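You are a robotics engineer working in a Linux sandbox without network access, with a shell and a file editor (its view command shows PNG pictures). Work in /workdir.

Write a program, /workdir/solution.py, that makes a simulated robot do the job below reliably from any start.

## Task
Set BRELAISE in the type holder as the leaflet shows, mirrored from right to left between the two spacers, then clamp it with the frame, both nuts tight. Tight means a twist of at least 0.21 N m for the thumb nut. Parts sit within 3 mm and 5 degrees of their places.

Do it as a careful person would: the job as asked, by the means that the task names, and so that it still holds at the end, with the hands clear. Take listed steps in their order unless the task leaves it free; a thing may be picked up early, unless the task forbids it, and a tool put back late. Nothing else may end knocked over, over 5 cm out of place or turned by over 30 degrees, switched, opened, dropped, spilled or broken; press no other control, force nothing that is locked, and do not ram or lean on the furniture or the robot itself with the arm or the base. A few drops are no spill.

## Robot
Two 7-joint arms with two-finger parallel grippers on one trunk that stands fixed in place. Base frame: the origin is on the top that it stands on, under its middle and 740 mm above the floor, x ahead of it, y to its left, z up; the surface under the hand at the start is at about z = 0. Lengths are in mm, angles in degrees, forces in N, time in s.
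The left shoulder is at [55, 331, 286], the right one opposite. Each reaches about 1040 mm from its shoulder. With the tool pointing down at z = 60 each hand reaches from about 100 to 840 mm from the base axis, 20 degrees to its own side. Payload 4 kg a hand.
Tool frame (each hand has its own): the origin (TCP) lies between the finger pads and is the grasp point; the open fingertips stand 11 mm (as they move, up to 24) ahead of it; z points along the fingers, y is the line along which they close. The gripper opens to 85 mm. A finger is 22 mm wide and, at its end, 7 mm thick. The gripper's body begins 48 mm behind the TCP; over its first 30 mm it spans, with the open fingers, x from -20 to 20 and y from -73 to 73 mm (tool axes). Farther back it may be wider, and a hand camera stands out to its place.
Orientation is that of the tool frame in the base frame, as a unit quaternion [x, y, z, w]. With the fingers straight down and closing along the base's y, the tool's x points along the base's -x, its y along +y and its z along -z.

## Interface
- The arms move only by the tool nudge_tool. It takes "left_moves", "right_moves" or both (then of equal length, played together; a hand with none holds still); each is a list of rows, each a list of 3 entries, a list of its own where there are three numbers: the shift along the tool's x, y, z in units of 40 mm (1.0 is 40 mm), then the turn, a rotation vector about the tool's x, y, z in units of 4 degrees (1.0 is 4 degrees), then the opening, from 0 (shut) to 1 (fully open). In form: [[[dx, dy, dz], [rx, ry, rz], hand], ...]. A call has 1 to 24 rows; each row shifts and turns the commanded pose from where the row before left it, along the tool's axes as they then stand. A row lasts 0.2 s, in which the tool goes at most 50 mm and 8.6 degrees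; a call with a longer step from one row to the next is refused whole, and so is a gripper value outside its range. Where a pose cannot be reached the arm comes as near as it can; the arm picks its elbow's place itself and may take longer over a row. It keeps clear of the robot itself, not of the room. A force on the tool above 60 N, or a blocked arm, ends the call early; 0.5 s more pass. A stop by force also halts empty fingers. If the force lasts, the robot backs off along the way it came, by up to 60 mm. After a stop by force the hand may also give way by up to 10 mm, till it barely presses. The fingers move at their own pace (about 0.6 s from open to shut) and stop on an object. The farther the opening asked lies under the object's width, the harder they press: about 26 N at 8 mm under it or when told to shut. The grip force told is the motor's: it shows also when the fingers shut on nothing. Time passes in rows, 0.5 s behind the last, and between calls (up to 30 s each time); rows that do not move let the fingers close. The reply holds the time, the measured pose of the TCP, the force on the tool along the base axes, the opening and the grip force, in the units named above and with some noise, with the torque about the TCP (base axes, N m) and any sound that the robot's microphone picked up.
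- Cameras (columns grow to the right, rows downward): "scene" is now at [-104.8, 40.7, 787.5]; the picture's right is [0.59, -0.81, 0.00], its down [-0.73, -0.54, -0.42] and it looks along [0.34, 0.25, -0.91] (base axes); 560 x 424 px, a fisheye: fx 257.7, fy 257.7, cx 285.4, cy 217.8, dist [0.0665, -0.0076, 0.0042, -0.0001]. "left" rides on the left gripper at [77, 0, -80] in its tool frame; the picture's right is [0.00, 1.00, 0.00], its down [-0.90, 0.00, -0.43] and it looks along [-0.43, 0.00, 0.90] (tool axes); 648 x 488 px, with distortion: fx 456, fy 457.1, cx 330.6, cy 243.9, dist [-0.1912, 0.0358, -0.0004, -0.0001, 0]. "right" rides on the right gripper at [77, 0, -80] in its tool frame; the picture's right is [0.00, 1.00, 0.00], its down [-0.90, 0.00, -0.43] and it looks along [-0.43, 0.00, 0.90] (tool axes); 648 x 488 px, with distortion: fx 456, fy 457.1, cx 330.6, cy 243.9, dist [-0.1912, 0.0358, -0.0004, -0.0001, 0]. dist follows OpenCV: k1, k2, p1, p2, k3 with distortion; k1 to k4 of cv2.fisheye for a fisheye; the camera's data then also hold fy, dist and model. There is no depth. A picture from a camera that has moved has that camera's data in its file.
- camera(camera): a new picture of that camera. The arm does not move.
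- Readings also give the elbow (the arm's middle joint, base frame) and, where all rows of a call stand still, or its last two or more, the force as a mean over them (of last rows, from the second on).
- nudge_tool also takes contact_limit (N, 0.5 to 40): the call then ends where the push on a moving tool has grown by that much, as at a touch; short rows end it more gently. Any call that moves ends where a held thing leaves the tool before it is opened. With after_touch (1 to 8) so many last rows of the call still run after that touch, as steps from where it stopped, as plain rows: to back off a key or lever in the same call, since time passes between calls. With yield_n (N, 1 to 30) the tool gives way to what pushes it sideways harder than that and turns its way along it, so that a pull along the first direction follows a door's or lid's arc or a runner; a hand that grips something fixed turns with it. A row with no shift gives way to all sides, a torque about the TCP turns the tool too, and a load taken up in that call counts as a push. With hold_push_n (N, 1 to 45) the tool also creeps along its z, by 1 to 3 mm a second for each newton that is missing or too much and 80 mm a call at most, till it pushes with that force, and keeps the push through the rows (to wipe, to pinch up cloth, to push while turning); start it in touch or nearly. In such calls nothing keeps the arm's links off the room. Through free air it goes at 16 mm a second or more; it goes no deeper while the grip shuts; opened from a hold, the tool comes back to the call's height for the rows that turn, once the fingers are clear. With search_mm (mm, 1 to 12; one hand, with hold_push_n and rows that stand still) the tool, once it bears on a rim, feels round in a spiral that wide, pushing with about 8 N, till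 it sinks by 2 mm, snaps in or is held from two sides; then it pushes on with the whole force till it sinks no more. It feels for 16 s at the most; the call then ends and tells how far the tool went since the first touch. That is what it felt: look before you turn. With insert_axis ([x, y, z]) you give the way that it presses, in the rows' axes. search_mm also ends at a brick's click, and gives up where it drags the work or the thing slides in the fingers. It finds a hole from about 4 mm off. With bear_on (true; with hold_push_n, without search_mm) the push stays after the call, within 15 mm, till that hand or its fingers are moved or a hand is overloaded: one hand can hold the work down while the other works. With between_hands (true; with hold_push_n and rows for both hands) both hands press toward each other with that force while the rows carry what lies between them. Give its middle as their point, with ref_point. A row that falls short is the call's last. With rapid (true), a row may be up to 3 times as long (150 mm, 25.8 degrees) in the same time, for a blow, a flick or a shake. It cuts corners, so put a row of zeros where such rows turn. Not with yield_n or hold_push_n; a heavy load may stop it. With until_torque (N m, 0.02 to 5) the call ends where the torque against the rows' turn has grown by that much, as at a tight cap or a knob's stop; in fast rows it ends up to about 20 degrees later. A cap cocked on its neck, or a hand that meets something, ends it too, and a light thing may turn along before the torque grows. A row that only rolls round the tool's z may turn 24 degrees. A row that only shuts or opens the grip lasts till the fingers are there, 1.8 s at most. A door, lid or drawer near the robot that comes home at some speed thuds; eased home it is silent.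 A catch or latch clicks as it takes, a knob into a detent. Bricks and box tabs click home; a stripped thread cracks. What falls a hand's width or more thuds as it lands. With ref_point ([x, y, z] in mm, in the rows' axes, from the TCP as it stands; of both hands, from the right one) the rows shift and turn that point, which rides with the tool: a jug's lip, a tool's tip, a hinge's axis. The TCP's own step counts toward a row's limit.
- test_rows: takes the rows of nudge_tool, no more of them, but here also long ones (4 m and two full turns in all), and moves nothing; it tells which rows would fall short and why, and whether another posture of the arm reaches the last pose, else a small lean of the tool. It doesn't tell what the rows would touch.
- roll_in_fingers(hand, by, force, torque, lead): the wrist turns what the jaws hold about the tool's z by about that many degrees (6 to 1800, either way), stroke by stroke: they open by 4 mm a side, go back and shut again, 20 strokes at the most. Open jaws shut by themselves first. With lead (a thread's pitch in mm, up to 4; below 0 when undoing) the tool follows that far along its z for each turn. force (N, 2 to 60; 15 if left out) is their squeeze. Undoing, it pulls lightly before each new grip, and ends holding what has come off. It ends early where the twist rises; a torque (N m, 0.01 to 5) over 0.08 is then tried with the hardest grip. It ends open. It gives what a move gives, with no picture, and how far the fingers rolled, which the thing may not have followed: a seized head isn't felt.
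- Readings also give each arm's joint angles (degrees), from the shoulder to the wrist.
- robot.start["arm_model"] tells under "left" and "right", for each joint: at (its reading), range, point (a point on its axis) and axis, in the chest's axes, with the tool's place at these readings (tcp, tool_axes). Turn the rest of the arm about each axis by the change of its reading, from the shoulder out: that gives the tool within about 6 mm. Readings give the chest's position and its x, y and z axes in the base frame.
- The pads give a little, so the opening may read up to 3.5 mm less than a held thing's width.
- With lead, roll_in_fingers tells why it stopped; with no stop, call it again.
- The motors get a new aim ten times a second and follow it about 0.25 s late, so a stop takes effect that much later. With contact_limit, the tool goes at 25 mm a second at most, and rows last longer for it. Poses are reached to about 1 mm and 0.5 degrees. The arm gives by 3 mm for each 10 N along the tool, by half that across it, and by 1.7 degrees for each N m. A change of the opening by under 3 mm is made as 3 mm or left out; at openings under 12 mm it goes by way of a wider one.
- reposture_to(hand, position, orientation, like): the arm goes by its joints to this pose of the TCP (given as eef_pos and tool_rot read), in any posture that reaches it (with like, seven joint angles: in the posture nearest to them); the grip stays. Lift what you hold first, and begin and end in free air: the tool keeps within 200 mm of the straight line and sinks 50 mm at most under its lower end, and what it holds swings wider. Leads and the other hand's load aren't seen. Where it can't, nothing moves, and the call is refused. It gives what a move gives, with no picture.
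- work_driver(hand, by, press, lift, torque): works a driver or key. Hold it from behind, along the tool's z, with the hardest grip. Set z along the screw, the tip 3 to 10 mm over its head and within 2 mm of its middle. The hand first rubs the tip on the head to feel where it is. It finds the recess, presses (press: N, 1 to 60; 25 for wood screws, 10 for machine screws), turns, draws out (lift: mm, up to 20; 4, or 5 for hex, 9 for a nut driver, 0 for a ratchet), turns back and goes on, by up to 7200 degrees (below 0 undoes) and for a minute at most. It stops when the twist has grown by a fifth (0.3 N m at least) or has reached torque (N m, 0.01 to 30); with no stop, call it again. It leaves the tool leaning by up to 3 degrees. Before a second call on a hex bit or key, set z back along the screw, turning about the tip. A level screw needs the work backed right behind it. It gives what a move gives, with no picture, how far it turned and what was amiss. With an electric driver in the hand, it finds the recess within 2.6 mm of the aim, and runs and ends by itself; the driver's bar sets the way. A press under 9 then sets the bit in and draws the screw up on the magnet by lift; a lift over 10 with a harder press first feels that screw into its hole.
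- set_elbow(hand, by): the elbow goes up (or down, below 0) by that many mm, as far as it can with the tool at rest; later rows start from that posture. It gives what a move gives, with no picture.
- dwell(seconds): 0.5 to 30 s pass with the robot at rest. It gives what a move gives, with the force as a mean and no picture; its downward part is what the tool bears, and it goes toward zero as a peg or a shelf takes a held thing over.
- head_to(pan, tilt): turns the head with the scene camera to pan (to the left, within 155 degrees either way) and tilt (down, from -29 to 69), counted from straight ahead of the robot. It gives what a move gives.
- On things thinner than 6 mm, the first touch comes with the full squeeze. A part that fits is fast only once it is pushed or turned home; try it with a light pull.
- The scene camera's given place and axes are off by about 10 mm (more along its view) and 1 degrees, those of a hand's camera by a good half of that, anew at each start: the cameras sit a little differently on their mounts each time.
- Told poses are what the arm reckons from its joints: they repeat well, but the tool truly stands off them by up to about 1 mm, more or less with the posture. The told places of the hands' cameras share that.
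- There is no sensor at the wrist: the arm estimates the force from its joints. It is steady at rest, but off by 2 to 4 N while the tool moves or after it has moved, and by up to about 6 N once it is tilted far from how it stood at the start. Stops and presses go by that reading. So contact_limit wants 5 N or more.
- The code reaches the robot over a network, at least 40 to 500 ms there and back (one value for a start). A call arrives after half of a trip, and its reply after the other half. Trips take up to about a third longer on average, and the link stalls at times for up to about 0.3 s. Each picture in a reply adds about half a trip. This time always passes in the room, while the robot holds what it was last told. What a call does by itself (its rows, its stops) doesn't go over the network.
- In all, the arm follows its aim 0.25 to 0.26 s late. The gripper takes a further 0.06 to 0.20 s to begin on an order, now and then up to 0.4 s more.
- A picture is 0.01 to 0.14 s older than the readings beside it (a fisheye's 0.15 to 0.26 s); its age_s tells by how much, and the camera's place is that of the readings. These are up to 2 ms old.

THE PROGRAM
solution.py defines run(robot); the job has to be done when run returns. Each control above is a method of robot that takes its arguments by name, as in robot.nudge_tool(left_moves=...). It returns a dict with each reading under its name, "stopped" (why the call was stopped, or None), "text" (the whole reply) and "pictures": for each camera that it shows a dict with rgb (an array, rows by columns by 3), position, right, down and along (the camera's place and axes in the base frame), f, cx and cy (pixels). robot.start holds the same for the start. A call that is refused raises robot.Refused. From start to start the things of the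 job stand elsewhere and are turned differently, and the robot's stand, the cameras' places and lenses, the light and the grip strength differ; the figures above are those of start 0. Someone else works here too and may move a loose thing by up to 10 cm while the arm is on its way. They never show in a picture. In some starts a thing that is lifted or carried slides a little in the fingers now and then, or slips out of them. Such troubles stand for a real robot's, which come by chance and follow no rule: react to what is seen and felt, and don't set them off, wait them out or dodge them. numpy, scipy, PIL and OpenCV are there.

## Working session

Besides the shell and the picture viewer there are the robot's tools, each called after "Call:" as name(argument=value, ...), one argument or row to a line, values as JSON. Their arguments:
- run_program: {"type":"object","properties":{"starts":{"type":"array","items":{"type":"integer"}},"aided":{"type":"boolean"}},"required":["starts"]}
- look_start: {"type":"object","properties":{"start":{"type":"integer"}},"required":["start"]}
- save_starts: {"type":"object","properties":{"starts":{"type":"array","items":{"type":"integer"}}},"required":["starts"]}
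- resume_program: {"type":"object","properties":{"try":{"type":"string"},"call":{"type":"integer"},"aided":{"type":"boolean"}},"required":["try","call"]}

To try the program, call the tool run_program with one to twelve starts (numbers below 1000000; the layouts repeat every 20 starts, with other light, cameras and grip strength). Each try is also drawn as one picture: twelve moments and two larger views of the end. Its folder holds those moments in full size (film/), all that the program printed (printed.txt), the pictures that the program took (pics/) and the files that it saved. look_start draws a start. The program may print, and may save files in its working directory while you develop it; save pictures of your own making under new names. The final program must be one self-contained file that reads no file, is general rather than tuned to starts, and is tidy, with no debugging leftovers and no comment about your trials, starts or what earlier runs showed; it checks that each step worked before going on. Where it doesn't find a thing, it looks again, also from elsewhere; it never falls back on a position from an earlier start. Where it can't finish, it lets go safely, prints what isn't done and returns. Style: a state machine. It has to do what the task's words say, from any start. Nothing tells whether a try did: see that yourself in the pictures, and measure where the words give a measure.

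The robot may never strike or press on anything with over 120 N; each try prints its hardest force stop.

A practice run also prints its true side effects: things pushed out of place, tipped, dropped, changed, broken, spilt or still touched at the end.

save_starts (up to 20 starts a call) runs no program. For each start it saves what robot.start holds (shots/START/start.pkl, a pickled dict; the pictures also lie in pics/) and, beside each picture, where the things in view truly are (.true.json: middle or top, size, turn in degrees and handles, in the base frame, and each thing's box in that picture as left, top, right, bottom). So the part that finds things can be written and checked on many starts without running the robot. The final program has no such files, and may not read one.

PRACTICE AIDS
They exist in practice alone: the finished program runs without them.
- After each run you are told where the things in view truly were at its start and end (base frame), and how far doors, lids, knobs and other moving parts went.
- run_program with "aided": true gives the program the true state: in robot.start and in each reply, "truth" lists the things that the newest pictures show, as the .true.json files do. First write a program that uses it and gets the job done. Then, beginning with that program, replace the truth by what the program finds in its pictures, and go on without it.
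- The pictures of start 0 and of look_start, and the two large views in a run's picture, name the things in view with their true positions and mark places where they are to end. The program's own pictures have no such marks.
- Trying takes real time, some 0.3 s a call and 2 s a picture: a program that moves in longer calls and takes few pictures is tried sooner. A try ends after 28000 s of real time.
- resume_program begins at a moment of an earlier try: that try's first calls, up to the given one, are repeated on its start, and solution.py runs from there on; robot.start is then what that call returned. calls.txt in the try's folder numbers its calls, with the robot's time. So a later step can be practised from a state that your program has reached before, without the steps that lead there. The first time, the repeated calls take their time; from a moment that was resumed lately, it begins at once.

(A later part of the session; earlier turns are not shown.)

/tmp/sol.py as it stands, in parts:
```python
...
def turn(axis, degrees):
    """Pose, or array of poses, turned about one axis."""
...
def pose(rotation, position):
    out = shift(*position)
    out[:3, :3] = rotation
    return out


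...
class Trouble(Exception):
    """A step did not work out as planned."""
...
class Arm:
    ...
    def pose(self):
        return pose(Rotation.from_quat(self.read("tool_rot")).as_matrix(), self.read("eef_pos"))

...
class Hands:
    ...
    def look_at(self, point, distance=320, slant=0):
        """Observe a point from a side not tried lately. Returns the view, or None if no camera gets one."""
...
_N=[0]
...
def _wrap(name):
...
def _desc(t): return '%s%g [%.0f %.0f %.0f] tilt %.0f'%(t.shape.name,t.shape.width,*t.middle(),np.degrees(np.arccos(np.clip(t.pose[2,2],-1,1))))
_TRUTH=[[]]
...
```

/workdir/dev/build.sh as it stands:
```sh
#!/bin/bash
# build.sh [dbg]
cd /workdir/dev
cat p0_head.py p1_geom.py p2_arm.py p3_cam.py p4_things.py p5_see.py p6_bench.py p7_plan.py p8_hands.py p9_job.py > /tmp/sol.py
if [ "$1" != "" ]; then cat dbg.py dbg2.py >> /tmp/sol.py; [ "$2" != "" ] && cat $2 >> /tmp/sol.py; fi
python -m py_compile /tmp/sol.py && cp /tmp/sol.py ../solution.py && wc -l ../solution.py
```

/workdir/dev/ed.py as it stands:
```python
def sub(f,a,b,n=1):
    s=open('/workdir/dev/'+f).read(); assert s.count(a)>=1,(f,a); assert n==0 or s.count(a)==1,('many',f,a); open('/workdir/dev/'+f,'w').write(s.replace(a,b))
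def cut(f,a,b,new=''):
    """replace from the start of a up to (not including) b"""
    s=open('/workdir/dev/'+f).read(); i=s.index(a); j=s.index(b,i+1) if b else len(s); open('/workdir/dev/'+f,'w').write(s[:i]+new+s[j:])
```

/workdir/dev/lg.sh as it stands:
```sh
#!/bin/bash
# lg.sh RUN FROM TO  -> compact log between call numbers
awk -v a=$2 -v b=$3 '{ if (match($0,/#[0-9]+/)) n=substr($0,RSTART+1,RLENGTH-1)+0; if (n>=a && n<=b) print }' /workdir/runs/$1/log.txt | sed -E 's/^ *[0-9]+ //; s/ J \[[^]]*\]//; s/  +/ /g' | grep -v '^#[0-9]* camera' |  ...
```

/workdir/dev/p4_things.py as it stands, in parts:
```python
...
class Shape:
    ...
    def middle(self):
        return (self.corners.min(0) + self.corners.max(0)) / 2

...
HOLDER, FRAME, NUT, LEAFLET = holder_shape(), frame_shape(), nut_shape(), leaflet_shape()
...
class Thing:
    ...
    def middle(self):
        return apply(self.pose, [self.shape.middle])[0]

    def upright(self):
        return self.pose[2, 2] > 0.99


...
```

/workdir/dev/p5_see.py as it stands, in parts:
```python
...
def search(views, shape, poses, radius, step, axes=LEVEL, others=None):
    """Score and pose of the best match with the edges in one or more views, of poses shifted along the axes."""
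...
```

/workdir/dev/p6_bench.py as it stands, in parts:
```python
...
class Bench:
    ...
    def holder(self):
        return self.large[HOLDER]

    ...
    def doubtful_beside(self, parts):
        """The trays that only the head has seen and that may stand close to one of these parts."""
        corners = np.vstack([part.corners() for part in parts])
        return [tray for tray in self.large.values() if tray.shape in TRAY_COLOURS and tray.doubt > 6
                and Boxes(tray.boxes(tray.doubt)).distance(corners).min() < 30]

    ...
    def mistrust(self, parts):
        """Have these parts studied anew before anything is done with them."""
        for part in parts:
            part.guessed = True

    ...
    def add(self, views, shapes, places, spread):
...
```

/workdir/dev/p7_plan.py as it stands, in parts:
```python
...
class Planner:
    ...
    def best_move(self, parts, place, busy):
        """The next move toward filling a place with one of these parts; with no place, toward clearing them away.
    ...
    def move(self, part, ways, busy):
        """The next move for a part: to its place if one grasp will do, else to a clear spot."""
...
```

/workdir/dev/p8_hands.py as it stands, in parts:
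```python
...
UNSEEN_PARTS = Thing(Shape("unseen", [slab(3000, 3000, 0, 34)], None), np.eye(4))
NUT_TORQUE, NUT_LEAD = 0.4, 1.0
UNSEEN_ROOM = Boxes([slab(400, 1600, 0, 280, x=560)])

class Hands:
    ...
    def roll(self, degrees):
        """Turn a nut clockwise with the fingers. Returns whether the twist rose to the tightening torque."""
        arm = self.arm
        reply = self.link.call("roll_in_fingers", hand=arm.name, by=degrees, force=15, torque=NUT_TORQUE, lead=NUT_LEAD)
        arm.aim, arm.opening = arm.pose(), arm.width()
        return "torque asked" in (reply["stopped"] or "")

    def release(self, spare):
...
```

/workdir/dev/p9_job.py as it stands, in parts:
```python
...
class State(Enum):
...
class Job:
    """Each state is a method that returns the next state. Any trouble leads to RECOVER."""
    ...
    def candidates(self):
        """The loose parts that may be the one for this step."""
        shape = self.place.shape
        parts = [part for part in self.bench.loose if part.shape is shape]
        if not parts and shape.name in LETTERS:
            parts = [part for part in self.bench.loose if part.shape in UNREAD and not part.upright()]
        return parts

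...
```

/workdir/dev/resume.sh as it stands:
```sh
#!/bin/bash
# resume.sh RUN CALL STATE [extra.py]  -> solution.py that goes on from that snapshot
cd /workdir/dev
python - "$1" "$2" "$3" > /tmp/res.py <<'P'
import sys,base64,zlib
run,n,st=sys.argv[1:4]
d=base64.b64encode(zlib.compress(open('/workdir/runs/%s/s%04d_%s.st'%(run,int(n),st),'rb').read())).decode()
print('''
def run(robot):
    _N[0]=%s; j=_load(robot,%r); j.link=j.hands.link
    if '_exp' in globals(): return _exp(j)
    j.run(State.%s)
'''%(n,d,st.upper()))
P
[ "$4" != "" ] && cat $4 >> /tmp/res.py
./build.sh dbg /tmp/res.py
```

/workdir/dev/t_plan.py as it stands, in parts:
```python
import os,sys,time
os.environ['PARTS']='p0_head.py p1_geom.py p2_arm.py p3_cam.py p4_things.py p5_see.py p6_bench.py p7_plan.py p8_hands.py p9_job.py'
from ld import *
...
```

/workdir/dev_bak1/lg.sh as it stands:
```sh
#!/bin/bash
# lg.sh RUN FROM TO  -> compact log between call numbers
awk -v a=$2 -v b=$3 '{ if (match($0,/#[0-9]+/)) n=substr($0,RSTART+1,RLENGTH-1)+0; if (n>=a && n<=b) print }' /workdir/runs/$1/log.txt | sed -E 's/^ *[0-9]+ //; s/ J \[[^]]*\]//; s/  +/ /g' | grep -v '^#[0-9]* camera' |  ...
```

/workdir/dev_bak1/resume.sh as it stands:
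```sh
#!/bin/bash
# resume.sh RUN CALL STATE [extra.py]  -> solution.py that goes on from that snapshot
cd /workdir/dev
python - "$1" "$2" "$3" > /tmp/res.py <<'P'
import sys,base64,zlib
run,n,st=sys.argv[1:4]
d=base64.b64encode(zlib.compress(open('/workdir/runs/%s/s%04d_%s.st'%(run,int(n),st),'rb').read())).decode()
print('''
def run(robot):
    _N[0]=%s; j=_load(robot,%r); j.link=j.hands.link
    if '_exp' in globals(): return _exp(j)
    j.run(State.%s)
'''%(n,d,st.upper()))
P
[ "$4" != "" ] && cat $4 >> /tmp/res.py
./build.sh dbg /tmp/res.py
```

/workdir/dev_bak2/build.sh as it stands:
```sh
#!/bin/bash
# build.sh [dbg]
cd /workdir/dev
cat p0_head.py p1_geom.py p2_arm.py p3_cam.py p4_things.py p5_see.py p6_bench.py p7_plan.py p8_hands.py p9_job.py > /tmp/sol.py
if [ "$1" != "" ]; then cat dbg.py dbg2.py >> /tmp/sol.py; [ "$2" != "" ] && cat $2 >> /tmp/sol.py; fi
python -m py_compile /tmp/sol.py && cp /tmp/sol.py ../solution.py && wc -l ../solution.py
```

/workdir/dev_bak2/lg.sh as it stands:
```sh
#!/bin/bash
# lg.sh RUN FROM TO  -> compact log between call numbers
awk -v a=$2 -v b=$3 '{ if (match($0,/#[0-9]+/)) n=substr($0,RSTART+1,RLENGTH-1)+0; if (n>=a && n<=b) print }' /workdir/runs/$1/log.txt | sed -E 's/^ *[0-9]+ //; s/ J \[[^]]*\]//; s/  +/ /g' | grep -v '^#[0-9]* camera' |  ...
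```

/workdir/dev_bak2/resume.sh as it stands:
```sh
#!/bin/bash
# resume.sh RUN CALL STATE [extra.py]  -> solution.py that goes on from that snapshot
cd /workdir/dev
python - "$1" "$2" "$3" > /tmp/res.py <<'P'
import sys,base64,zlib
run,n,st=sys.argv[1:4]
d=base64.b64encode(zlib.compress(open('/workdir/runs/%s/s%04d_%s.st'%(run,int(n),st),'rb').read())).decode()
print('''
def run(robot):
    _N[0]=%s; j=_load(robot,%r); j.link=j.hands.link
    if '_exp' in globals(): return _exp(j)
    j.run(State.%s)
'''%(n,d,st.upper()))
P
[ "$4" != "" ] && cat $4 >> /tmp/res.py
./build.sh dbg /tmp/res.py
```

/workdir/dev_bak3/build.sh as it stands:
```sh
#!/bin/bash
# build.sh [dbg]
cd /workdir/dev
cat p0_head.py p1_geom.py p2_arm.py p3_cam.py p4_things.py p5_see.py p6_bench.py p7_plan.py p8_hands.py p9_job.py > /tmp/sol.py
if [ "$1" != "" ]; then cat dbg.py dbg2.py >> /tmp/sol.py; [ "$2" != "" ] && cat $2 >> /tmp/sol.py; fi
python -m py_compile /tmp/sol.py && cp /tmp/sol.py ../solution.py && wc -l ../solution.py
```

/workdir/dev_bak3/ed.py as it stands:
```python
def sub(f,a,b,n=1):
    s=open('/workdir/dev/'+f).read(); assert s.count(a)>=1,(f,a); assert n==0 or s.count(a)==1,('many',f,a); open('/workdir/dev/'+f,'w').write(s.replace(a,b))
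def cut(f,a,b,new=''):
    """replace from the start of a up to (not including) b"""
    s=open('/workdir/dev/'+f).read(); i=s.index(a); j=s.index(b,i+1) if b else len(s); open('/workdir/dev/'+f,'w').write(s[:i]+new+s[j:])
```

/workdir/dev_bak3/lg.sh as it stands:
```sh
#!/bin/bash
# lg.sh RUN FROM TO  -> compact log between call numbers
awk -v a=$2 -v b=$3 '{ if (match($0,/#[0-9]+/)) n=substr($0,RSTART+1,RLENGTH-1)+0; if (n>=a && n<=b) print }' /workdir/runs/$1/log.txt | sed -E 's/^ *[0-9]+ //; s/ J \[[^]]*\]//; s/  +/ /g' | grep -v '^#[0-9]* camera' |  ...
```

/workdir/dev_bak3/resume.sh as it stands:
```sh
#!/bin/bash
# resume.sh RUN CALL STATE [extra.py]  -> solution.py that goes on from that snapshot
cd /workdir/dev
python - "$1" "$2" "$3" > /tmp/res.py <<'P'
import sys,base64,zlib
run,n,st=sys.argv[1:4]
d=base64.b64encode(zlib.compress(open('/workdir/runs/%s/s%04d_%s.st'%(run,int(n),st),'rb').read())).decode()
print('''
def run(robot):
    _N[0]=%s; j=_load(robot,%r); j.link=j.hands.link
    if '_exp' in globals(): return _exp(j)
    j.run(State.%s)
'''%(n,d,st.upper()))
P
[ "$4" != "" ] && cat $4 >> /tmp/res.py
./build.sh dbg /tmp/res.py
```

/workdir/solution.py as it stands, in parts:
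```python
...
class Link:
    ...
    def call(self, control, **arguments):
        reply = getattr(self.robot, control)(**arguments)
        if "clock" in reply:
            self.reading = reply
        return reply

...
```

```bash
cd /workdir/runs/018_start19; ls | grep -v '^[ps][0-9]' ; cat printed.txt | tail -5; sed -n '333,346p' calls.txt | cut -c1-220; cd ../../dev; ./lg.sh 018_start19 318 356 260; ls ../runs/018_start19/s03[2-5]*
```

```text
calls.txt
film
film.png
log.txt
pics
printed.txt
solution.py
START_NUT: the right hand was stopped: stopped in row 11 (right hand): the held thing left the tool; the commanded pose is now the measured one
333 852.1 s roll_in_fingers
334 853.4 s nudge_tool
335 854.9 s nudge_tool
336 871.4 s reposture_to
337 874.7 s nudge_tool
338 874.9 s camera
339 878.4 s nudge_tool
340 880.1 s nudge_tool
341 938.8 s roll_in_fingers
342 940.0 s nudge_tool
343 941.5 s nudge_tool
344 944.8 s reposture_to
345 950.2 s nudge_tool
346 951.7 s nudge_tool
 holder [180.04 23.71] -92.21 d [ 0.2 -0.15 0.02] loose nPT h4 held d [-0.04 -0.04 0.01 -0.16 0.05 -0. ]
 miss [-0.06 -0.5 0.05 0.1 0.21 0.15] aim-pose [ 0.1 -0.26 -0.06]
#319 t732 nudge l 3 [176.2, -82.3, 71.7] F [0.3, 0.9, -0.3] w 27.7 
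#320 t733 nudge l 2 [176.0, -81.7, 68.7] F [-0.4, 3.0, 2.3] w 27.3 
#321 t757 roll l 0 {'by': 432, 'force': 15, 'torque': 0.4, 'lead': 1.0} [175.8, -81.9, 67.3] F [0.9, 0.1, -0.8] w 41.3 ['fingers rolled: 432.0', 'strokes: 3']
#322 t758 nudge l 3 [175.8, -81.9, 67.2] F [0.9, 0.0, -0.8] w 44.5 
#323 t760 nudge l 4 [176.3, -82.5, 122.7] F [1.2, 0.5, -2.0] w 44.5 
== CHECK step 12 @323
 holder [179.95 23.67] -92.09 d [ 0.05 -0.09 0.12] loose nPT h5
 mounted nut [ 0.1 -0.4 4.5 0. -0. -0. ]
== CHOOSE step 12 @324
== TIGHTEN step 12 @324
#325 t769 reposture l 0 [176.1, -82.8, 122.3] F [0.1, 0.1, -0.5] w 44.5 
#326 t772 reposture l 0 [159.8, -264.4, 207.1] F [0.4, 0.8, -0.3] w 44.5 
#327 t776 reposture l 0 [307.9, -295.6, 286.0] F [0.2, -1.8, -2.1] w 44.5 
#328 t779 reposture l 0 [356.5, -199.6, 250.8] F [0.8, -1.0, -1.0] w 44.5 
#329 t781 reposture l 0 [175.3, -82.2, 121.6] F [1.5, -0.2, -1.4] w 44.5 
 holder [180.02 23.95] -92.26 d [-0.28 0.06 -0.17] loose nPT h2
 mounted nut [-0.1 -0.1 4.5 0. 0. 0. ]
#331 t785 nudge l 3 [175.8, -82.0, 88.9] F [1.2, 0.0, 1.1] w 41.3 
#332 t787 nudge l 5 {'contact_limit': 10} [175.9, -81.8, 66.8] F [0.4, 0.6, 0.2] w 41.3 
#333 t852 roll l 0 {'by': 1440, 'force': 15, 'torque': 0.4, 'lead': 1.0} [175.3, -81.6, 64.3] F [2.4, 0.3, -0.3] w 42.1 ['fingers rolled: 1010.0', 'strokes: 6']
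#334 t853 nudge l 3 [175.3, -81.6, 64.3] F [2.3, 0.3, -0.3] w 44.9 
#335 t855 nudge l 4 [174.8, -81.3, 119.7] F [-0.1, -1.1, -2.1] w 44.9 
== CHOOSE step 12 @335
== TIGHTEN step 12 @335
#336 t871 reposture l 0 [174.0, -81.1, 119.8] F [0.9, 0.3, -1.2] w 44.9 
#337 t875 nudge l 13 [175.5, -81.8, 121.3] F [1.9, -0.3, -1.7] w 42.1 
 holder [180.08 23.96] -92.26 d [-0.02 0.06 0. ] loose nPT h2
 mounted nut [-0. -0.2 1.5 0. 0. 0. ]
#339 t878 nudge l 3 [175.9, -82.0, 84.9] F [0.8, -0.6, 0.5] w 41.7 
#340 t880 nudge l 5 {'contact_limit': 10} [176.0, -81.0, 63.2] F [0.8, -2.5, 1.0] w 41.7 
#341 t939 roll l 0 {'by': 1440, 'force': 15, 'torque': 0.4, 'lead': 1.0} [175.6, -81.8, 62.2] F [0.3, 0.1, 0.1] w 41.3 STOP the twist at the wrist rose to the torque asked for ['fingers rolled: 766.0', 'strokes: 6', 'stopped: the twist at the wrist rose to the
#342 t940 nudge l 3 [175.6, -81.8, 62.2] F [0.3, 0.2, 0.1] w 44.1 
#343 t942 nudge l 4 [175.8, -82.1, 117.8] F [0.7, -0.3, -1.3] w 44.1 
== CHOOSE step 12 @343
== TIGHTEN step 12 @343
#344 t945 reposture l 0 [175.6, -82.3, 117.3] F [-0.7, -1.5, -0.5] w 44.1 
#345 t950 nudge l 24 [175.7, -82.3, 119.6] F [0.7, 0.0, -1.5] w 41.3 
#346 t952 nudge l 4 [176.0, -82.0, 119.4] F [0.9, 0.2, -2.8] w 41.3 
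#347 t955 reposture l 0 [175.5, -81.9, 119.1] F [1.2, 1.0, -1.1] w 41.3 
 holder [180.14 23.77] -92.23 d [0.19 0.07 0.02] loose nPT h2
 mounted nut [-0.1 -0.2 -0.5 0. 0. 0. ]
#349 t958 nudge l 3 [175.6, -81.8, 84.0] F [0.6, -0.5, 0.3] w 41.3 
#350 t960 nudge l 5 {'contact_limit': 10} [176.2, -82.2, 61.9] F [2.1, 0.1, -0.2] w 41.3 
#351 t972 roll l 0 {'by': 1440, 'force': 15, 'torque': 0.4, 'lead': 1.0} [176.3, -82.0, 61.9] F [0.9, -0.6, -1.2] w 41.3 STOP the twist at the wrist rose to the torque asked for ['fingers rolled: 1.0', 'strokes: 2', 'stopped: the twist at the wrist rose to the
#352 t974 nudge l 3 [176.2, -82.0, 61.9] F [0.9, -0.6, -1.1] w 44.1 
#353 t975 nudge l 4 [176.6, -81.8, 117.2] F [0.6, 0.8, -2.0] w 44.5 
== CHOOSE step 12 @353
 move left nut [ 262.87 -277.18 11.5 ] yaw -3 mounts False tilt 0 open 41 cost 102
== APPROACH step 12 @353
#354 t981 nudge l 24 [262.3, -276.6, 86.2] F [1.6, 0.1, -1.6] w 41.3 
#355 t982 nudge l 2 [263.0, -277.4, 86.6] F [2.0, -0.7, -1.7] w 41.3 
#356 t984 reposture l 0 [263.3, -277.0, 86.2] F [0.7, 0.3, -2.3] w 41.3 
../runs/018_start19/s0323_check.st
../runs/018_start19/s0324_choose.st
../runs/018_start19/s0324_tighten.st
../runs/018_start19/s0335_choose.st
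../runs/018_start19/s0335_tighten.st
../runs/018_start19/s0343_choose.st
../runs/018_start19/s0343_tighten.st
../runs/018_start19/s0353_approach.st
../runs/018_start19/s0353_choose.st
../runs/018_start19/s0357_grasp.st
```

```bash
cd /workdir/dev; cat > /tmp/stair.py <<'E'
def _exp(j):
    L=j.link; h='left'
    def nut():
        r=L.call('camera',camera=h); p=L.reading[h+'_eef_pos']
        return [(q['centre'],q['yaw']) for q in r['truth'] if 'nut' in q['name'] and norm((np.array(q['centre'])-p)[:2])<10]
    print('start',nut())
    for t in (0.03,0.03,0.06,0.1,0.15,0.21,0.3,0.4,0.4,0.6,0.8,1.2,2,3):
        r=L.call('roll_in_fingers',hand=h,by=1440 if t<0.1 else 300,force=15,torque=t,lead=1.0)
        print(t,[l for l in r['text'].split('\n') if l.startswith(('fingers','strokes','stopped','sound','heard')) or 'crack' in l],nut())
E
./resume.sh 018_start19 335 tighten /tmp/stair.py; sed -i 's/_N\[0\]=335/_N[0]=340/' ../solution.py
```

```text
2757 ../solution.py
```

Call:
resume_program(
  try="018_start19",
  call=340,
  aided=true,
)

```text
start 19: the program ran to its end; ended at 1236 s after 29 calls; force stops 0; side effects: none; picture: runs/019_start19/film.png
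truly, at the start (base frame, mm): type holder middle [219.0, 23.0, 22.0], turned -92.0 degrees; letter b block middle [301.0, 308.0, 16.0], turned -90.0 degrees; letter r block middle [240.0, 216.0, 16.0], turned -90.0 degrees; letter e block middle [280.0, 258.0, 16.0], turned -160.0 degrees; letter l block middle [240.0, 308.0, 16.0], turned -90.0 degrees; letter a block middle [301.0, 354.0, 16.0], turned -90.0 degrees; letter s block middle [179.0, 354.0, 16.0], turned -90.0 degrees; letter e block middle [301.0, 216.0, 16.0], turned -90.0 degrees; blank spacer middle [179.0, 262.0, 14.0], turned -90.0 degrees; blank spacer middle [179.0, 216.0, 14.0], turned -90.0 degrees; clamp frame middle [192.0, -267.0, 19.0], turned -90.0 degrees; thumb nut middle [270.0, -162.0, 12.0], turned -79.0 degrees; thumb nut middle [263.0, -277.0, 12.0], turned -90.0 degrees; face cloth middle [246.0, 516.0, 18.0], its own corners [[344.0, 604.0, 16.0], [155.0, 605.0, 7.0], [146.0, 453.0, 7.0], [344.0, 426.0, 11.0]], 39% lying open; face cloth tray middle [245.0, 515.0, 20.0], turned -90.0 degrees; foil type leaflet middle [487.0, -287.0, 133.0], turned -108.0 degrees
truly, at the end (base frame, mm): type holder middle [219.0, 23.0, 22.0], turned -92.0 degrees; letter b block middle [178.0, -37.0, 28.0], turned -92.0 degrees; letter r block middle [179.0, -18.0, 28.0], turned -92.0 degrees; letter e block middle [182.0, 83.0, 28.0], turned -92.0 degrees; letter l block middle [180.0, 16.0, 28.0], turned -92.0 degrees; letter a block middle [180.0, 35.0, 28.0], turned -92.0 degrees; letter s block middle [182.0, 66.0, 28.0], turned -92.0 degrees; letter e block middle [179.0, 0.0, 28.0], turned -92.0 degrees; blank spacer middle [177.0, -53.0, 26.0], turned -92.0 degrees; clamp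 frame middle [180.0, 23.0, 29.0], turned -92.0 degrees; thumb nut middle [176.0, -82.0, 40.0], turned 13.0 degrees; thumb nut middle [263.0, -277.0, 12.0], turned -90.0 degrees; type clamp tray middle [220.0, -267.0, 8.0], turned -90.0 degrees; letter p block middle [240.0, 262.0, 16.0], turned -90.0 degrees; foil type leaflet middle [487.0, -287.0, 133.0], turned -108.0 degrees; brass type tray middle [240.0, 285.0, 6.0], turned -90.0 degrees
start [([176.0, -82.0, 42.0], 100.0)]
0.03 ['fingers rolled: 2.0', 'strokes: 2', 'stopped: the twist at the wrist rose to the torque asked for'] [([176.0, -82.0, 42.0], 93.0)]
0.03 ['fingers rolled: 2.0', 'strokes: 2', 'stopped: the twist at the wrist rose to the torque asked for'] [([176.0, -82.0, 42.0], 91.0)]
0.06 ['fingers rolled: 705.0', 'strokes: 6', 'stopped: the twist at the wrist rose to the torque asked for'] [([176.0, -82.0, 40.0], 74.0)]
0.1 ['fingers rolled: 2.0', 'strokes: 2', 'stopped: the twist at the wrist rose to the torque asked for'] [([176.0, -82.0, 40.0], 66.0)]
0.15 ['fingers rolled: 1.0', 'strokes: 2', 'stopped: the twist at the wrist rose to the torque asked for'] [([176.0, -82.0, 40.0], 57.0)]
0.21 ['fingers rolled: 2.0', 'strokes: 2', 'stopped: the twist at the wrist rose to the torque asked for'] [([176.0, -82.0, 40.0], 51.0)]
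0.3 ['fingers rolled: 11.0', 'strokes: 2', 'stopped: the twist at the wrist rose to the torque asked for'] [([176.0, -82.0, 40.0], 41.0)]
0.4 ['fingers rolled: 1.0', 'strokes: 2', 'stopped: the twist at the wrist rose to the torque asked for'] [([176.0, -82.0, 40.0], 31.0)]
0.4 ['fingers rolled: 1.0', 'strokes: 2', 'stopped: the twist at the wrist rose to the torque asked for'] [([176.0, -82.0, 40.0], 24.0)]
0.6 ['fingers rolled: 103.0', 'strokes: 7', 'stopped: the twist at the wrist rose to the torque asked for'] [([176.0, -82.0, 40.0], 21.0)]
0.8 ['fingers rolled: 140.0', 'strokes: 6', 'stopped: the twist at the wrist rose to the torque asked for'] [([176.0, -82.0, 40.0], 19.0)]
1.2 ['fingers rolled: 238.0', 'strokes: 5', 'stopped: it turns too hard, or the strokes slip, at about 0.70 N m'] [([176.0, -82.0, 40.0], 16.0)]
2 ['fingers rolled: 300.0', 'strokes: 3'] [([176.0, -82.0, 40.0], 15.0)]
3 ['fingers rolled: 300.0', 'strokes: 3'] [([176.0, -82.0, 40.0], 13.0)]
```

```bash
cd /workdir/dev; python - <<'E'
from ed import *
sub('p8_hands.py','''        return "torque asked" in (reply["stopped"] or "")
''','''        why = reply["stopped"] or ""
        slipped = re.search(r"at about ([\\d.]+) N m", why)
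        return "torque asked" in why or bool(slipped) and float(slipped[1]) > 1.5 * TIGHT_TORQUE
''')
sub('p8_hands.py','''NUT_TORQUE, NUT_LEAD = 0.4, 1.0
''','''TIGHT_TORQUE = 0.21     # the least that counts as tight
NUT_TORQUE, NUT_LEAD = 0.4, 1.0
''')
E
cat p0_head.py; grep -n "== \|!!" ../runs/018_start14/log.txt | sed -n '/@540/,$p' | head -40; grep -n "== \|!!" ../runs/018_start14/log.txt | tail -60 | cut -c1-90 | head -40
```

```text
"""Set BRELAISE in the foil type holder, clamp it with the frame and tighten both thumb nuts."""

from collections import Counter
from dataclasses import dataclass, replace
from enum import Enum, auto
from functools import cached_property, lru_cache
from itertools import product
from operator import itemgetter

import cv2
import numpy as np
from numpy.linalg import inv, norm
from scipy.spatial.distance import cdist
from scipy.spatial.transform import Rotation

1117:2542 == CHOOSE step 12 @619
1118:2542 == SEARCH step 12 @619
1119:2542 == STUDY step 12 @619
1130:2572 == CHOOSE step 12 @625
1132:2572 == APPROACH step 12 @625
1137:2584 == GRASP step 12 @628
1142:2591 == START_NUT step 12 @632
1159:2652 == CHECK step 13 @643
1163:2655 == CHOOSE step 13 @644
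1164:2655 == TIGHTEN step 13 @644
1165:2655 !! Trouble no hand can turn the nut
1166:2655 == RECOVER step 13 @644
1171:2661 == CHOOSE step 13 @647
1172:2661 == TIGHTEN step 13 @647
1173:2661 !! Trouble no hand can turn the nut
1174:2661 == RECOVER step 13 @647
1179:2668 == CHOOSE step 13 @650
1180:2668 == TIGHTEN step 13 @650
1181:2668 !! Trouble no hand can turn the nut
1182:2668 == RECOVER step 13 @650
1187:2673 == CHOOSE step 13 @653
1188:2673 == TIGHTEN step 13 @653
1189:2673 !! Trouble no hand can turn the nut
1190:2673 == RECOVER step 13 @653
1195:2680 == CHOOSE step 13 @656
1196:2680 == TIGHTEN step 13 @656
1197:2680 !! Trouble no hand can turn the nut
1198:2680 == RECOVER step 13 @656
1203:2686 == CHOOSE step 13 @659
1204:2686 == TIGHTEN step 13 @659
1205:2686 !! Trouble no hand can turn the nut
1206:2686 == RECOVER step 13 @659
1211:2692 == CHOOSE step 13 @662
1212:2692 == TIGHTEN step 13 @662
1213:2692 !! Trouble no hand can turn the nut
1214:2692 == RECOVER step 13 @662
1219:2698 == CHOOSE step 13 @665
1220:2698 == TIGHTEN step 13 @665
1221:2698 !! Trouble no hand can turn the nut
1222:2698 == RECOVER step 13 @665
```

```bash
cd /workdir/dev; sed -i 's/^from collections import Counter/import re\nfrom collections import Counter/' p0_head.py; cat > scr.py <<'E'

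_rf=rests_for; _PH=[0]; _T=[None]
def rests_for(part):
    if part.shape is NUT and _PH[0]==0:
        return [turn(Y,90)] if part.upright() else [turn(Y,180)]
    return _rf(part)
Job.step=property(lambda s:11)
def _ch(self):
    b=self.bench; self.trying=[]
    if b.holder.doubt: self.hands.look_at(b.holder.middle(),290); return State.CHOOSE
    parts=self.candidates()
    if _T[0] is not None: parts=[p for p in parts if norm(p.middle()-_T[0])>25]
    elif len(parts)>1: _T[0]=parts[1].middle(); parts=parts[:1]
    if not parts: return State.SEARCH
    for thing in b.loose:
        if thing.guessed and min(norm(thing.middle()-part.middle()) for part in parts)<45:
            self.suspect=thing.middle(); return State.STUDY
    for tray in b.doubtful_beside(parts):
        if tray.shape not in self.trays_seen:
            self.trays_seen.add(tray.shape); self.hands.look_at(tray.middle(),330); return State.CHOOSE
    tr=[(q['centre'],q['tilt']) for q in _TRUTH[0] if 'nut' in q['name'] and norm((parts[0].middle()-q['centre'])[:2])<40][:1]
    print(_N[0],_PH[0],_desc(parts[0]),tr)
    if _PH[0]==0 and parts[0].pose[2,2]<-0.9: _PH[0]=1
    self.move=self.planner.best_move(parts[:1],self.goal if _PH[0] else None,self.hands.arm)
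    if not self.move: b.mistrust(parts); raise Trouble('no hand')
    if self.move.mounts: print('OK'); return State.DONE
    return State.APPROACH
Job.choose=_ch; _wrap('choose')
MOST_STATES=70
E
./build.sh dbg scr.py
```

```text
2775 ../solution.py
```

Call:
run_program(
  starts=[1,5,9,14,16,18],
  aided=true,
)

```text
start 1: the program ran to its end; ended at 381 s after 149 calls; force stops 0; side effects: none; picture: runs/020_start1/film.png
truly, at the start (base frame, mm): type holder middle [264.0, -186.0, 22.0], turned -85.0 degrees; letter b block middle [181.0, 16.0, 12.0], turned -177.0 degrees; letter r block middle [306.0, 11.0, 16.0], turned -117.0 degrees; letter e block middle [351.0, 62.0, 16.0], turned -90.0 degrees; letter l block middle [306.0, 107.0, 16.0], turned 22.0 degrees; letter a block middle [357.0, 126.0, 16.0], turned 89.0 degrees; letter i block middle [290.0, 154.0, 16.0], turned -90.0 degrees; letter s block middle [216.0, 164.0, 16.0], turned 150.0 degrees; letter e block middle [351.0, 16.0, 16.0], turned -90.0 degrees; blank spacer middle [229.0, 62.0, 14.0], turned -90.0 degrees; blank spacer middle [229.0, 16.0, 14.0], turned -90.0 degrees; clamp frame middle [242.0, -467.0, 19.0], turned -90.0 degrees; thumb nut middle [313.0, -397.0, 12.0], turned -90.0 degrees; thumb nut middle [313.0, -477.0, 12.0], turned -90.0 degrees; foil type leaflet middle [505.0, -465.0, 133.0], turned -87.0 degrees; type clamp tray middle [270.0, -467.0, 8.0], turned -90.0 degrees
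truly, at the end (base frame, mm): type holder middle [264.0, -186.0, 22.0], turned -85.0 degrees; letter b block middle [181.0, 16.0, 12.0], turned -177.0 degrees; letter r block middle [306.0, 11.0, 16.0], turned -117.0 degrees; letter e block middle [351.0, 62.0, 16.0], turned -90.0 degrees; letter l block middle [306.0, 107.0, 16.0], turned 22.0 degrees; letter a block middle [357.0, 126.0, 16.0], turned 89.0 degrees; letter i block middle [290.0, 154.0, 16.0], turned -90.0 degrees; letter s block middle [216.0, 164.0, 16.0], turned 150.0 degrees; letter e block middle [351.0, 16.0, 16.0], turned -90.0 degrees; blank spacer middle [229.0, 62.0, 14.0], turned -90.0 degrees; blank spacer middle [229.0, 16.0, 14.0], turned -90.0 degrees; clamp frame middle [242.0, -467.0, 19.0], turned -90.0 degrees; thumb nut middle [446.0, -94.0, 8.0], turned 2.0 degrees; thumb nut middle [313.0, -477.0, 12.0], turned -90.0 degrees; letter p block middle [290.0, 62.0, 16.0], turned -90.0 degrees; brass type tray middle [290.0, 85.0, 6.0], turned -90.0 degrees
29 0 nut0 [313 -397 12] tilt 0 [([313.0, -397.0, 12.0], 0)]
45 0 nut0 [380 -100 14] tilt 90 [([380.0, -101.0, 14.0], 90)]
SET_DOWN: the left hand was stopped: stopped (left hand): the held thing left the tool; the commanded pose is now the measured one
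65 0 nut0 [421 -223 8] tilt 0 [([421.0, -223.0, 8.0], 0)]
SET_DOWN: the left hand was stopped: out of reach
90 0 nut0 [379 -102 14] tilt 90 [([380.0, -102.0, 14.0], 90)]
105 0 nut0 [460 -100 7] tilt 180 [([460.0, -100.0, 8.0], 180)]
126 1 nut0 [460 -100 14] tilt 90 [([457.0, -95.0, 14.0], 90)]
149 1 nut0 [446 -94 8] tilt 0 [([446.0, -94.0, 8.0], 0)]
OK

start 5: the program ran to its end; ended at 288 s after 119 calls; force stops 0; side effects: none; picture: runs/020_start5/film.png
truly, at the start (base frame, mm): type holder middle [267.0, -186.0, 22.0], turned -93.0 degrees; letter b block middle [343.0, 111.0, 16.0], turned -88.0 degrees; letter r block middle [284.0, 18.0, 16.0], turned -88.0 degrees; letter e block middle [344.0, 65.0, 16.0], turned -88.0 degrees; letter l block middle [282.0, 121.0, 16.0], turned -166.0 degrees; letter a block middle [341.0, 157.0, 16.0], turned -88.0 degrees; letter i block middle [280.0, 156.0, 16.0], turned -88.0 degrees; letter s block middle [219.0, 154.0, 16.0], turned -88.0 degrees; letter e block middle [345.0, 19.0, 16.0], turned -88.0 degrees; blank spacer middle [222.0, 62.0, 14.0], turned -88.0 degrees; blank spacer middle [223.0, 16.0, 14.0], turned -88.0 degrees; clamp frame middle [242.0, -467.0, 19.0], turned -90.0 degrees; thumb nut middle [313.0, -397.0, 12.0], turned -90.0 degrees; thumb nut middle [313.0, -477.0, 12.0], turned -90.0 degrees; foil type leaflet middle [506.0, -529.0, 133.0], turned -100.0 degrees; type clamp tray middle [270.0, -467.0, 8.0], turned -90.0 degrees
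truly, at the end (base frame, mm): type holder middle [267.0, -186.0, 22.0], turned -93.0 degrees; letter b block middle [343.0, 111.0, 16.0], turned -88.0 degrees; letter r block middle [284.0, 18.0, 16.0], turned -88.0 degrees; letter e block middle [344.0, 65.0, 16.0], turned -88.0 degrees; letter l block middle [282.0, 121.0, 16.0], turned -166.0 degrees; letter a block middle [341.0, 157.0, 16.0], turned -88.0 degrees; letter s block middle [219.0, 154.0, 16.0], turned -88.0 degrees; letter e block middle [345.0, 19.0, 16.0], turned -88.0 degrees; blank spacer middle [222.0, 62.0, 14.0], turned -88.0 degrees; blank spacer middle [223.0, 16.0, 14.0], turned -88.0 degrees; clamp frame middle [242.0, -467.0, 19.0], turned -90.0 degrees; thumb nut middle [424.0, -113.0, 8.0], turned -157.0 degrees; thumb nut middle [313.0, -477.0, 12.0], turned -90.0 degrees; letter p block middle [283.0, 64.0, 16.0], turned -88.0 degrees; brass type tray middle [282.0, 87.0, 6.0], turned -88.0 degrees; letter t block middle [221.0, 108.0, 16.0], turned -88.0 degrees
40 0 nut0 [313 -397 12] tilt 0 [([313.0, -397.0, 12.0], 0)]
47 0 nut0 [313 -396 11] tilt 0 [([313.0, -397.0, 12.0], 0)]
62 0 nut0 [480 -160 14] tilt 90 [([481.0, -160.0, 14.0], 90)]
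81 0 nut0 [461 -159 7] tilt 180 [([462.0, -159.0, 8.0], 180)]
99 1 nut0 [460 -160 14] tilt 90 [([461.0, -160.0, 14.0], 90)]
SET_DOWN: the left hand was stopped: stopped in row 8 (left hand): the held thing left the tool; the commanded pose is now the measured one
119 1 nut0 [424 -112 8] tilt 0 [([424.0, -113.0, 8.0], 0)]
OK

start 9: the program ran to its end; ended at 368 s after 133 calls; force stops 0; side effects: none; picture: runs/020_start9/film.png
truly, at the start (base frame, mm): type holder middle [270.0, -137.0, 22.0], turned -87.0 degrees; letter b block middle [333.0, 158.0, 16.0], turned 159.0 degrees; letter r block middle [281.0, 72.0, 16.0], turned -88.0 degrees; letter e block middle [275.0, 205.0, 16.0], turned 86.0 degrees; letter l block middle [278.0, 164.0, 16.0], turned -88.0 degrees; letter a block middle [338.0, 212.0, 16.0], turned -88.0 degrees; letter i block middle [309.0, 25.0, 12.0], turned 94.0 degrees; letter s block middle [216.0, 208.0, 16.0], turned -88.0 degrees; letter e block middle [342.0, 74.0, 16.0], turned -88.0 degrees; blank spacer middle [219.0, 116.0, 14.0], turned -88.0 degrees; blank spacer middle [220.0, 70.0, 14.0], turned -88.0 degrees; clamp frame middle [242.0, -417.0, 19.0], turned -90.0 degrees; thumb nut middle [318.0, -302.0, 12.0], turned -159.0 degrees; thumb nut middle [313.0, -427.0, 12.0], turned -90.0 degrees; foil type leaflet middle [469.0, -390.0, 133.0], turned -90.0 degrees; letter p block middle [280.0, 118.0, 16.0], turned -88.0 degrees
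truly, at the end (base frame, mm): type holder middle [270.0, -137.0, 22.0], turned -87.0 degrees; letter b block middle [333.0, 158.0, 16.0], turned 159.0 degrees; letter r block middle [281.0, 72.0, 16.0], turned -88.0 degrees; letter e block middle [275.0, 205.0, 16.0], turned 86.0 degrees; letter l block middle [278.0, 164.0, 16.0], turned -88.0 degrees; letter a block middle [338.0, 212.0, 16.0], turned -88.0 degrees; letter i block middle [309.0, 25.0, 12.0], turned 94.0 degrees; letter s block middle [216.0, 208.0, 16.0], turned -88.0 degrees; letter e block middle [342.0, 74.0, 16.0], turned -88.0 degrees; blank spacer middle [219.0, 116.0, 14.0], turned -88.0 degrees; blank spacer middle [220.0, 70.0, 14.0], turned -88.0 degrees; clamp frame middle [242.0, -417.0, 19.0], turned -90.0 degrees; thumb nut middle [448.0, -77.0, 8.0], turned -149.0 degrees; thumb nut middle [313.0, -427.0, 12.0], turned -90.0 degrees; letter p block middle [280.0, 118.0, 16.0], turned -88.0 degrees; brass type tray middle [279.0, 141.0, 6.0], turned -88.0 degrees
31 0 nut0 [319 -302 12] tilt 0 [([318.0, -302.0, 12.0], 0)]
60 0 nut0 [479 41 14] tilt 90 [([478.0, 41.0, 14.0], 90)]
84 0 nut0 [460 20 7] tilt 180 [([460.0, 20.0, 8.0], 180)]
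105 1 nut0 [399 -43 14] tilt 90 [([399.0, -43.0, 14.0], 90)]
133 1 nut0 [448 -77 8] tilt 0 [([448.0, -77.0, 8.0], 0)]
OK

start 14: the program ran to its end; ended at 301 s after 121 calls; force stops 0; side effects: none; picture: runs/020_start14/film.png
truly, at the start (base frame, mm): type holder middle [231.0, -168.0, 22.0], turned -85.0 degrees; letter b block middle [297.0, 122.0, 16.0], turned -87.0 degrees; letter r block middle [240.0, 28.0, 16.0], turned -87.0 degrees; letter e block middle [299.0, 76.0, 16.0], turned -87.0 degrees; letter l block middle [236.0, 120.0, 16.0], turned -87.0 degrees; letter a block middle [294.0, 168.0, 16.0], turned -87.0 degrees; letter i block middle [225.0, 149.0, 16.0], turned -69.0 degrees; letter s block middle [173.0, 163.0, 16.0], turned -87.0 degrees; letter e block middle [301.0, 30.0, 16.0], turned -87.0 degrees; blank spacer middle [177.0, 71.0, 14.0], turned -87.0 degrees; blank spacer middle [188.0, 34.0, 14.0], turned -135.0 degrees; clamp frame middle [192.0, -467.0, 19.0], turned -90.0 degrees; thumb nut middle [263.0, -397.0, 12.0], turned -90.0 degrees; thumb nut middle [263.0, -477.0, 12.0], turned -90.0 degrees; foil type leaflet middle [418.0, -527.0, 133.0], turned -88.0 degrees; letter p block middle [238.0, 74.0, 16.0], turned -87.0 degrees
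truly, at the end (base frame, mm): type holder middle [231.0, -168.0, 22.0], turned -85.0 degrees; letter b block middle [297.0, 122.0, 16.0], turned -87.0 degrees; letter r block middle [240.0, 28.0, 16.0], turned -87.0 degrees; letter e block middle [299.0, 76.0, 16.0], turned -87.0 degrees; letter l block middle [236.0, 120.0, 16.0], turned -87.0 degrees; letter a block middle [294.0, 168.0, 16.0], turned -87.0 degrees; letter s block middle [173.0, 163.0, 16.0], turned -87.0 degrees; letter e block middle [301.0, 30.0, 16.0], turned -87.0 degrees; blank spacer middle [177.0, 71.0, 14.0], turned -87.0 degrees; blank spacer middle [188.0, 34.0, 14.0], turned -135.0 degrees; clamp frame middle [192.0, -467.0, 19.0], turned -90.0 degrees; thumb nut middle [263.0, -397.0, 12.0], turned -90.0 degrees; thumb nut middle [493.0, -180.0, 8.0], turned 165.0 degrees; letter p block middle [238.0, 74.0, 16.0], turned -87.0 degrees; foil type leaflet middle [418.0, -527.0, 133.0], turned -88.0 degrees; brass type tray middle [237.0, 97.0, 6.0], turned -87.0 degrees
39 0 nut0 [263 -477 12] tilt 0 [([263.0, -477.0, 12.0], 0)]
56 0 nut0 [562 -244 14] tilt 90 [([562.0, -244.0, 14.0], 90)]
77 0 nut0 [560 -239 7] tilt 180 [([560.0, -240.0, 63.0], 180)]
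100 1 nut0 [520 -180 14] tilt 90 [([520.0, -180.0, 14.0], 90)]
121 1 nut0 [494 -180 7] tilt 0 [([493.0, -180.0, 8.0], 0)]
OK

start 16: the program ran to its end; ended at 483 s after 190 calls; force stops 0; side effects: none; picture: runs/020_start16/film.png
truly, at the start (base frame, mm): type holder middle [279.0, -184.0, 22.0], turned -89.0 degrees; letter b block middle [315.0, 105.0, 16.0], turned 120.0 degrees; letter r block middle [304.0, 18.0, 16.0], turned -78.0 degrees; letter e block middle [354.0, 75.0, 16.0], turned -78.0 degrees; letter l block middle [182.0, 187.0, 12.0], turned 145.0 degrees; letter a block middle [183.0, -16.0, 12.0], turned 164.0 degrees; letter i block middle [276.0, 152.0, 16.0], turned -78.0 degrees; letter s block middle [216.0, 140.0, 16.0], turned -78.0 degrees; letter e block middle [364.0, 30.0, 16.0], turned -78.0 degrees; blank spacer middle [235.0, 50.0, 14.0], turned -78.0 degrees; blank spacer middle [250.0, -9.0, 14.0], turned 121.0 degrees; clamp frame middle [242.0, -467.0, 19.0], turned -90.0 degrees; thumb nut middle [319.0, -403.0, 12.0], turned 131.0 degrees; thumb nut middle [313.0, -477.0, 12.0], turned -90.0 degrees; foil type leaflet middle [515.0, -481.0, 133.0], turned -95.0 degrees; letter p block middle [295.0, 63.0, 16.0], turned -78.0 degrees
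truly, at the end (base frame, mm): type holder middle [279.0, -184.0, 22.0], turned -89.0 degrees; letter b block middle [315.0, 105.0, 16.0], turned 120.0 degrees; letter r block middle [304.0, 18.0, 16.0], turned -78.0 degrees; letter e block middle [354.0, 75.0, 16.0], turned -78.0 degrees; letter l block middle [182.0, 187.0, 12.0], turned 145.0 degrees; letter a block middle [183.0, -16.0, 12.0], turned 164.0 degrees; letter s block middle [216.0, 140.0, 16.0], turned -78.0 degrees; letter e block middle [364.0, 30.0, 16.0], turned -78.0 degrees; blank spacer middle [250.0, -9.0, 14.0], turned 121.0 degrees; clamp frame middle [242.0, -467.0, 19.0], turned -90.0 degrees; thumb nut middle [448.0, -96.0, 8.0], turned -104.0 degrees; thumb nut middle [313.0, -477.0, 12.0], turned -90.0 degrees; letter p block middle [295.0, 63.0, 16.0], turned -78.0 degrees; brass type tray middle [290.0, 85.0, 6.0], turned -78.0 degrees; letter t block middle [226.0, 95.0, 16.0], turned -78.0 degrees; face cloth middle [296.0, 316.0, 18.0], its own corners [[394.0, 404.0, 16.0], [205.0, 405.0, 7.0], [196.0, 253.0, 7.0], [394.0, 226.0, 11.0]], 39% lying open
41 0 nut0 [319 -404 12] tilt 0 [([319.0, -403.0, 12.0], 0)]
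70 0 nut0 [506 -65 13] tilt 90 [([505.0, -65.0, 14.0], 90)]
SET_DOWN: the left hand was stopped: stopped in row 11 (left hand): the held thing left the tool; the commanded pose is now the measured one
87 0 nut0 [476 -78 8] tilt 0 [([476.0, -78.0, 8.0], 0)]
SET_DOWN: the left hand was stopped: stopped (left hand): the held thing left the tool; the commanded pose is now the measured one
113 0 nut0 [520 23 8] tilt 0 [([520.0, 23.0, 8.0], 0)]
132 0 nut0 [504 -0 14] tilt 90 [([504.0, 0.0, 14.0], 90)]
148 0 nut0 [519 -59 7] tilt 180 [([520.0, -59.0, 8.0], 180)]
166 1 nut0 [482 -82 14] tilt 90 [([482.0, -82.0, 14.0], 90)]
190 1 nut0 [448 -96 8] tilt 0 [([448.0, -96.0, 8.0], 0)]
OK

start 18: the program ran to its end; ended at 282 s after 124 calls; force stops 0; side effects: none; picture: runs/020_start18/film.png
truly, at the start (base frame, mm): type holder middle [228.0, -127.0, 22.0], turned -95.0 degrees; letter b block middle [303.0, 175.0, 16.0], turned -90.0 degrees; letter r block middle [213.0, 90.0, 16.0], turned 34.0 degrees; letter e block middle [303.0, 129.0, 16.0], turned -90.0 degrees; letter l block middle [242.0, 176.0, 16.0], turned -90.0 degrees; letter a block middle [303.0, 221.0, 16.0], turned -90.0 degrees; letter i block middle [222.0, 228.0, 16.0], turned 179.0 degrees; letter s block middle [259.0, 234.0, 16.0], turned -104.0 degrees; letter e block middle [303.0, 83.0, 16.0], turned -90.0 degrees; blank spacer middle [181.0, 130.0, 14.0], turned -90.0 degrees; blank spacer middle [166.0, 97.0, 14.0], turned 85.0 degrees; clamp frame middle [192.0, -417.0, 19.0], turned -90.0 degrees; thumb nut middle [253.0, -305.0, 12.0], turned -33.0 degrees; thumb nut middle [263.0, -427.0, 12.0], turned -90.0 degrees; foil type leaflet middle [534.0, -398.0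, 133.0], turned -90.0 degrees; letter p block middle [242.0, 130.0, 16.0], turned -90.0 degrees
truly, at the end (base frame, mm): type holder middle [228.0, -127.0, 22.0], turned -95.0 degrees; letter b block middle [303.0, 175.0, 16.0], turned -90.0 degrees; letter r block middle [213.0, 90.0, 16.0], turned 34.0 degrees; letter e block middle [303.0, 129.0, 16.0], turned -90.0 degrees; letter l block middle [242.0, 176.0, 16.0], turned -90.0 degrees; letter a block middle [303.0, 221.0, 16.0], turned -90.0 degrees; letter i block middle [222.0, 228.0, 16.0], turned 179.0 degrees; letter s block middle [259.0, 234.0, 16.0], turned -104.0 degrees; letter e block middle [303.0, 83.0, 16.0], turned -90.0 degrees; blank spacer middle [181.0, 130.0, 14.0], turned -90.0 degrees; blank spacer middle [166.0, 97.0, 14.0], turned 85.0 degrees; clamp frame middle [192.0, -417.0, 19.0], turned -90.0 degrees; thumb nut middle [253.0, -305.0, 12.0], turned -32.0 degrees; thumb nut middle [413.0, -4.0, 8.0], turned 45.0 degrees; letter p block middle [242.0, 130.0, 16.0], turned -90.0 degrees; brass type tray middle [242.0, 153.0, 6.0], turned -90.0 degrees
39 0 nut0 [262 -427 12] tilt 0 [([263.0, -427.0, 12.0], 0)]
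56 0 nut0 [419 -42 14] tilt 90 [([420.0, -41.0, 14.0], 90)]
78 0 nut0 [420 -20 7] tilt 180 [([421.0, -20.0, 8.0], 180)]
99 1 nut0 [420 0 14] tilt 90 [([420.0, 1.0, 14.0], 90)]
124 1 nut0 [413 -4 8] tilt 0 [([413.0, -4.0, 8.0], 0)]
OK
```

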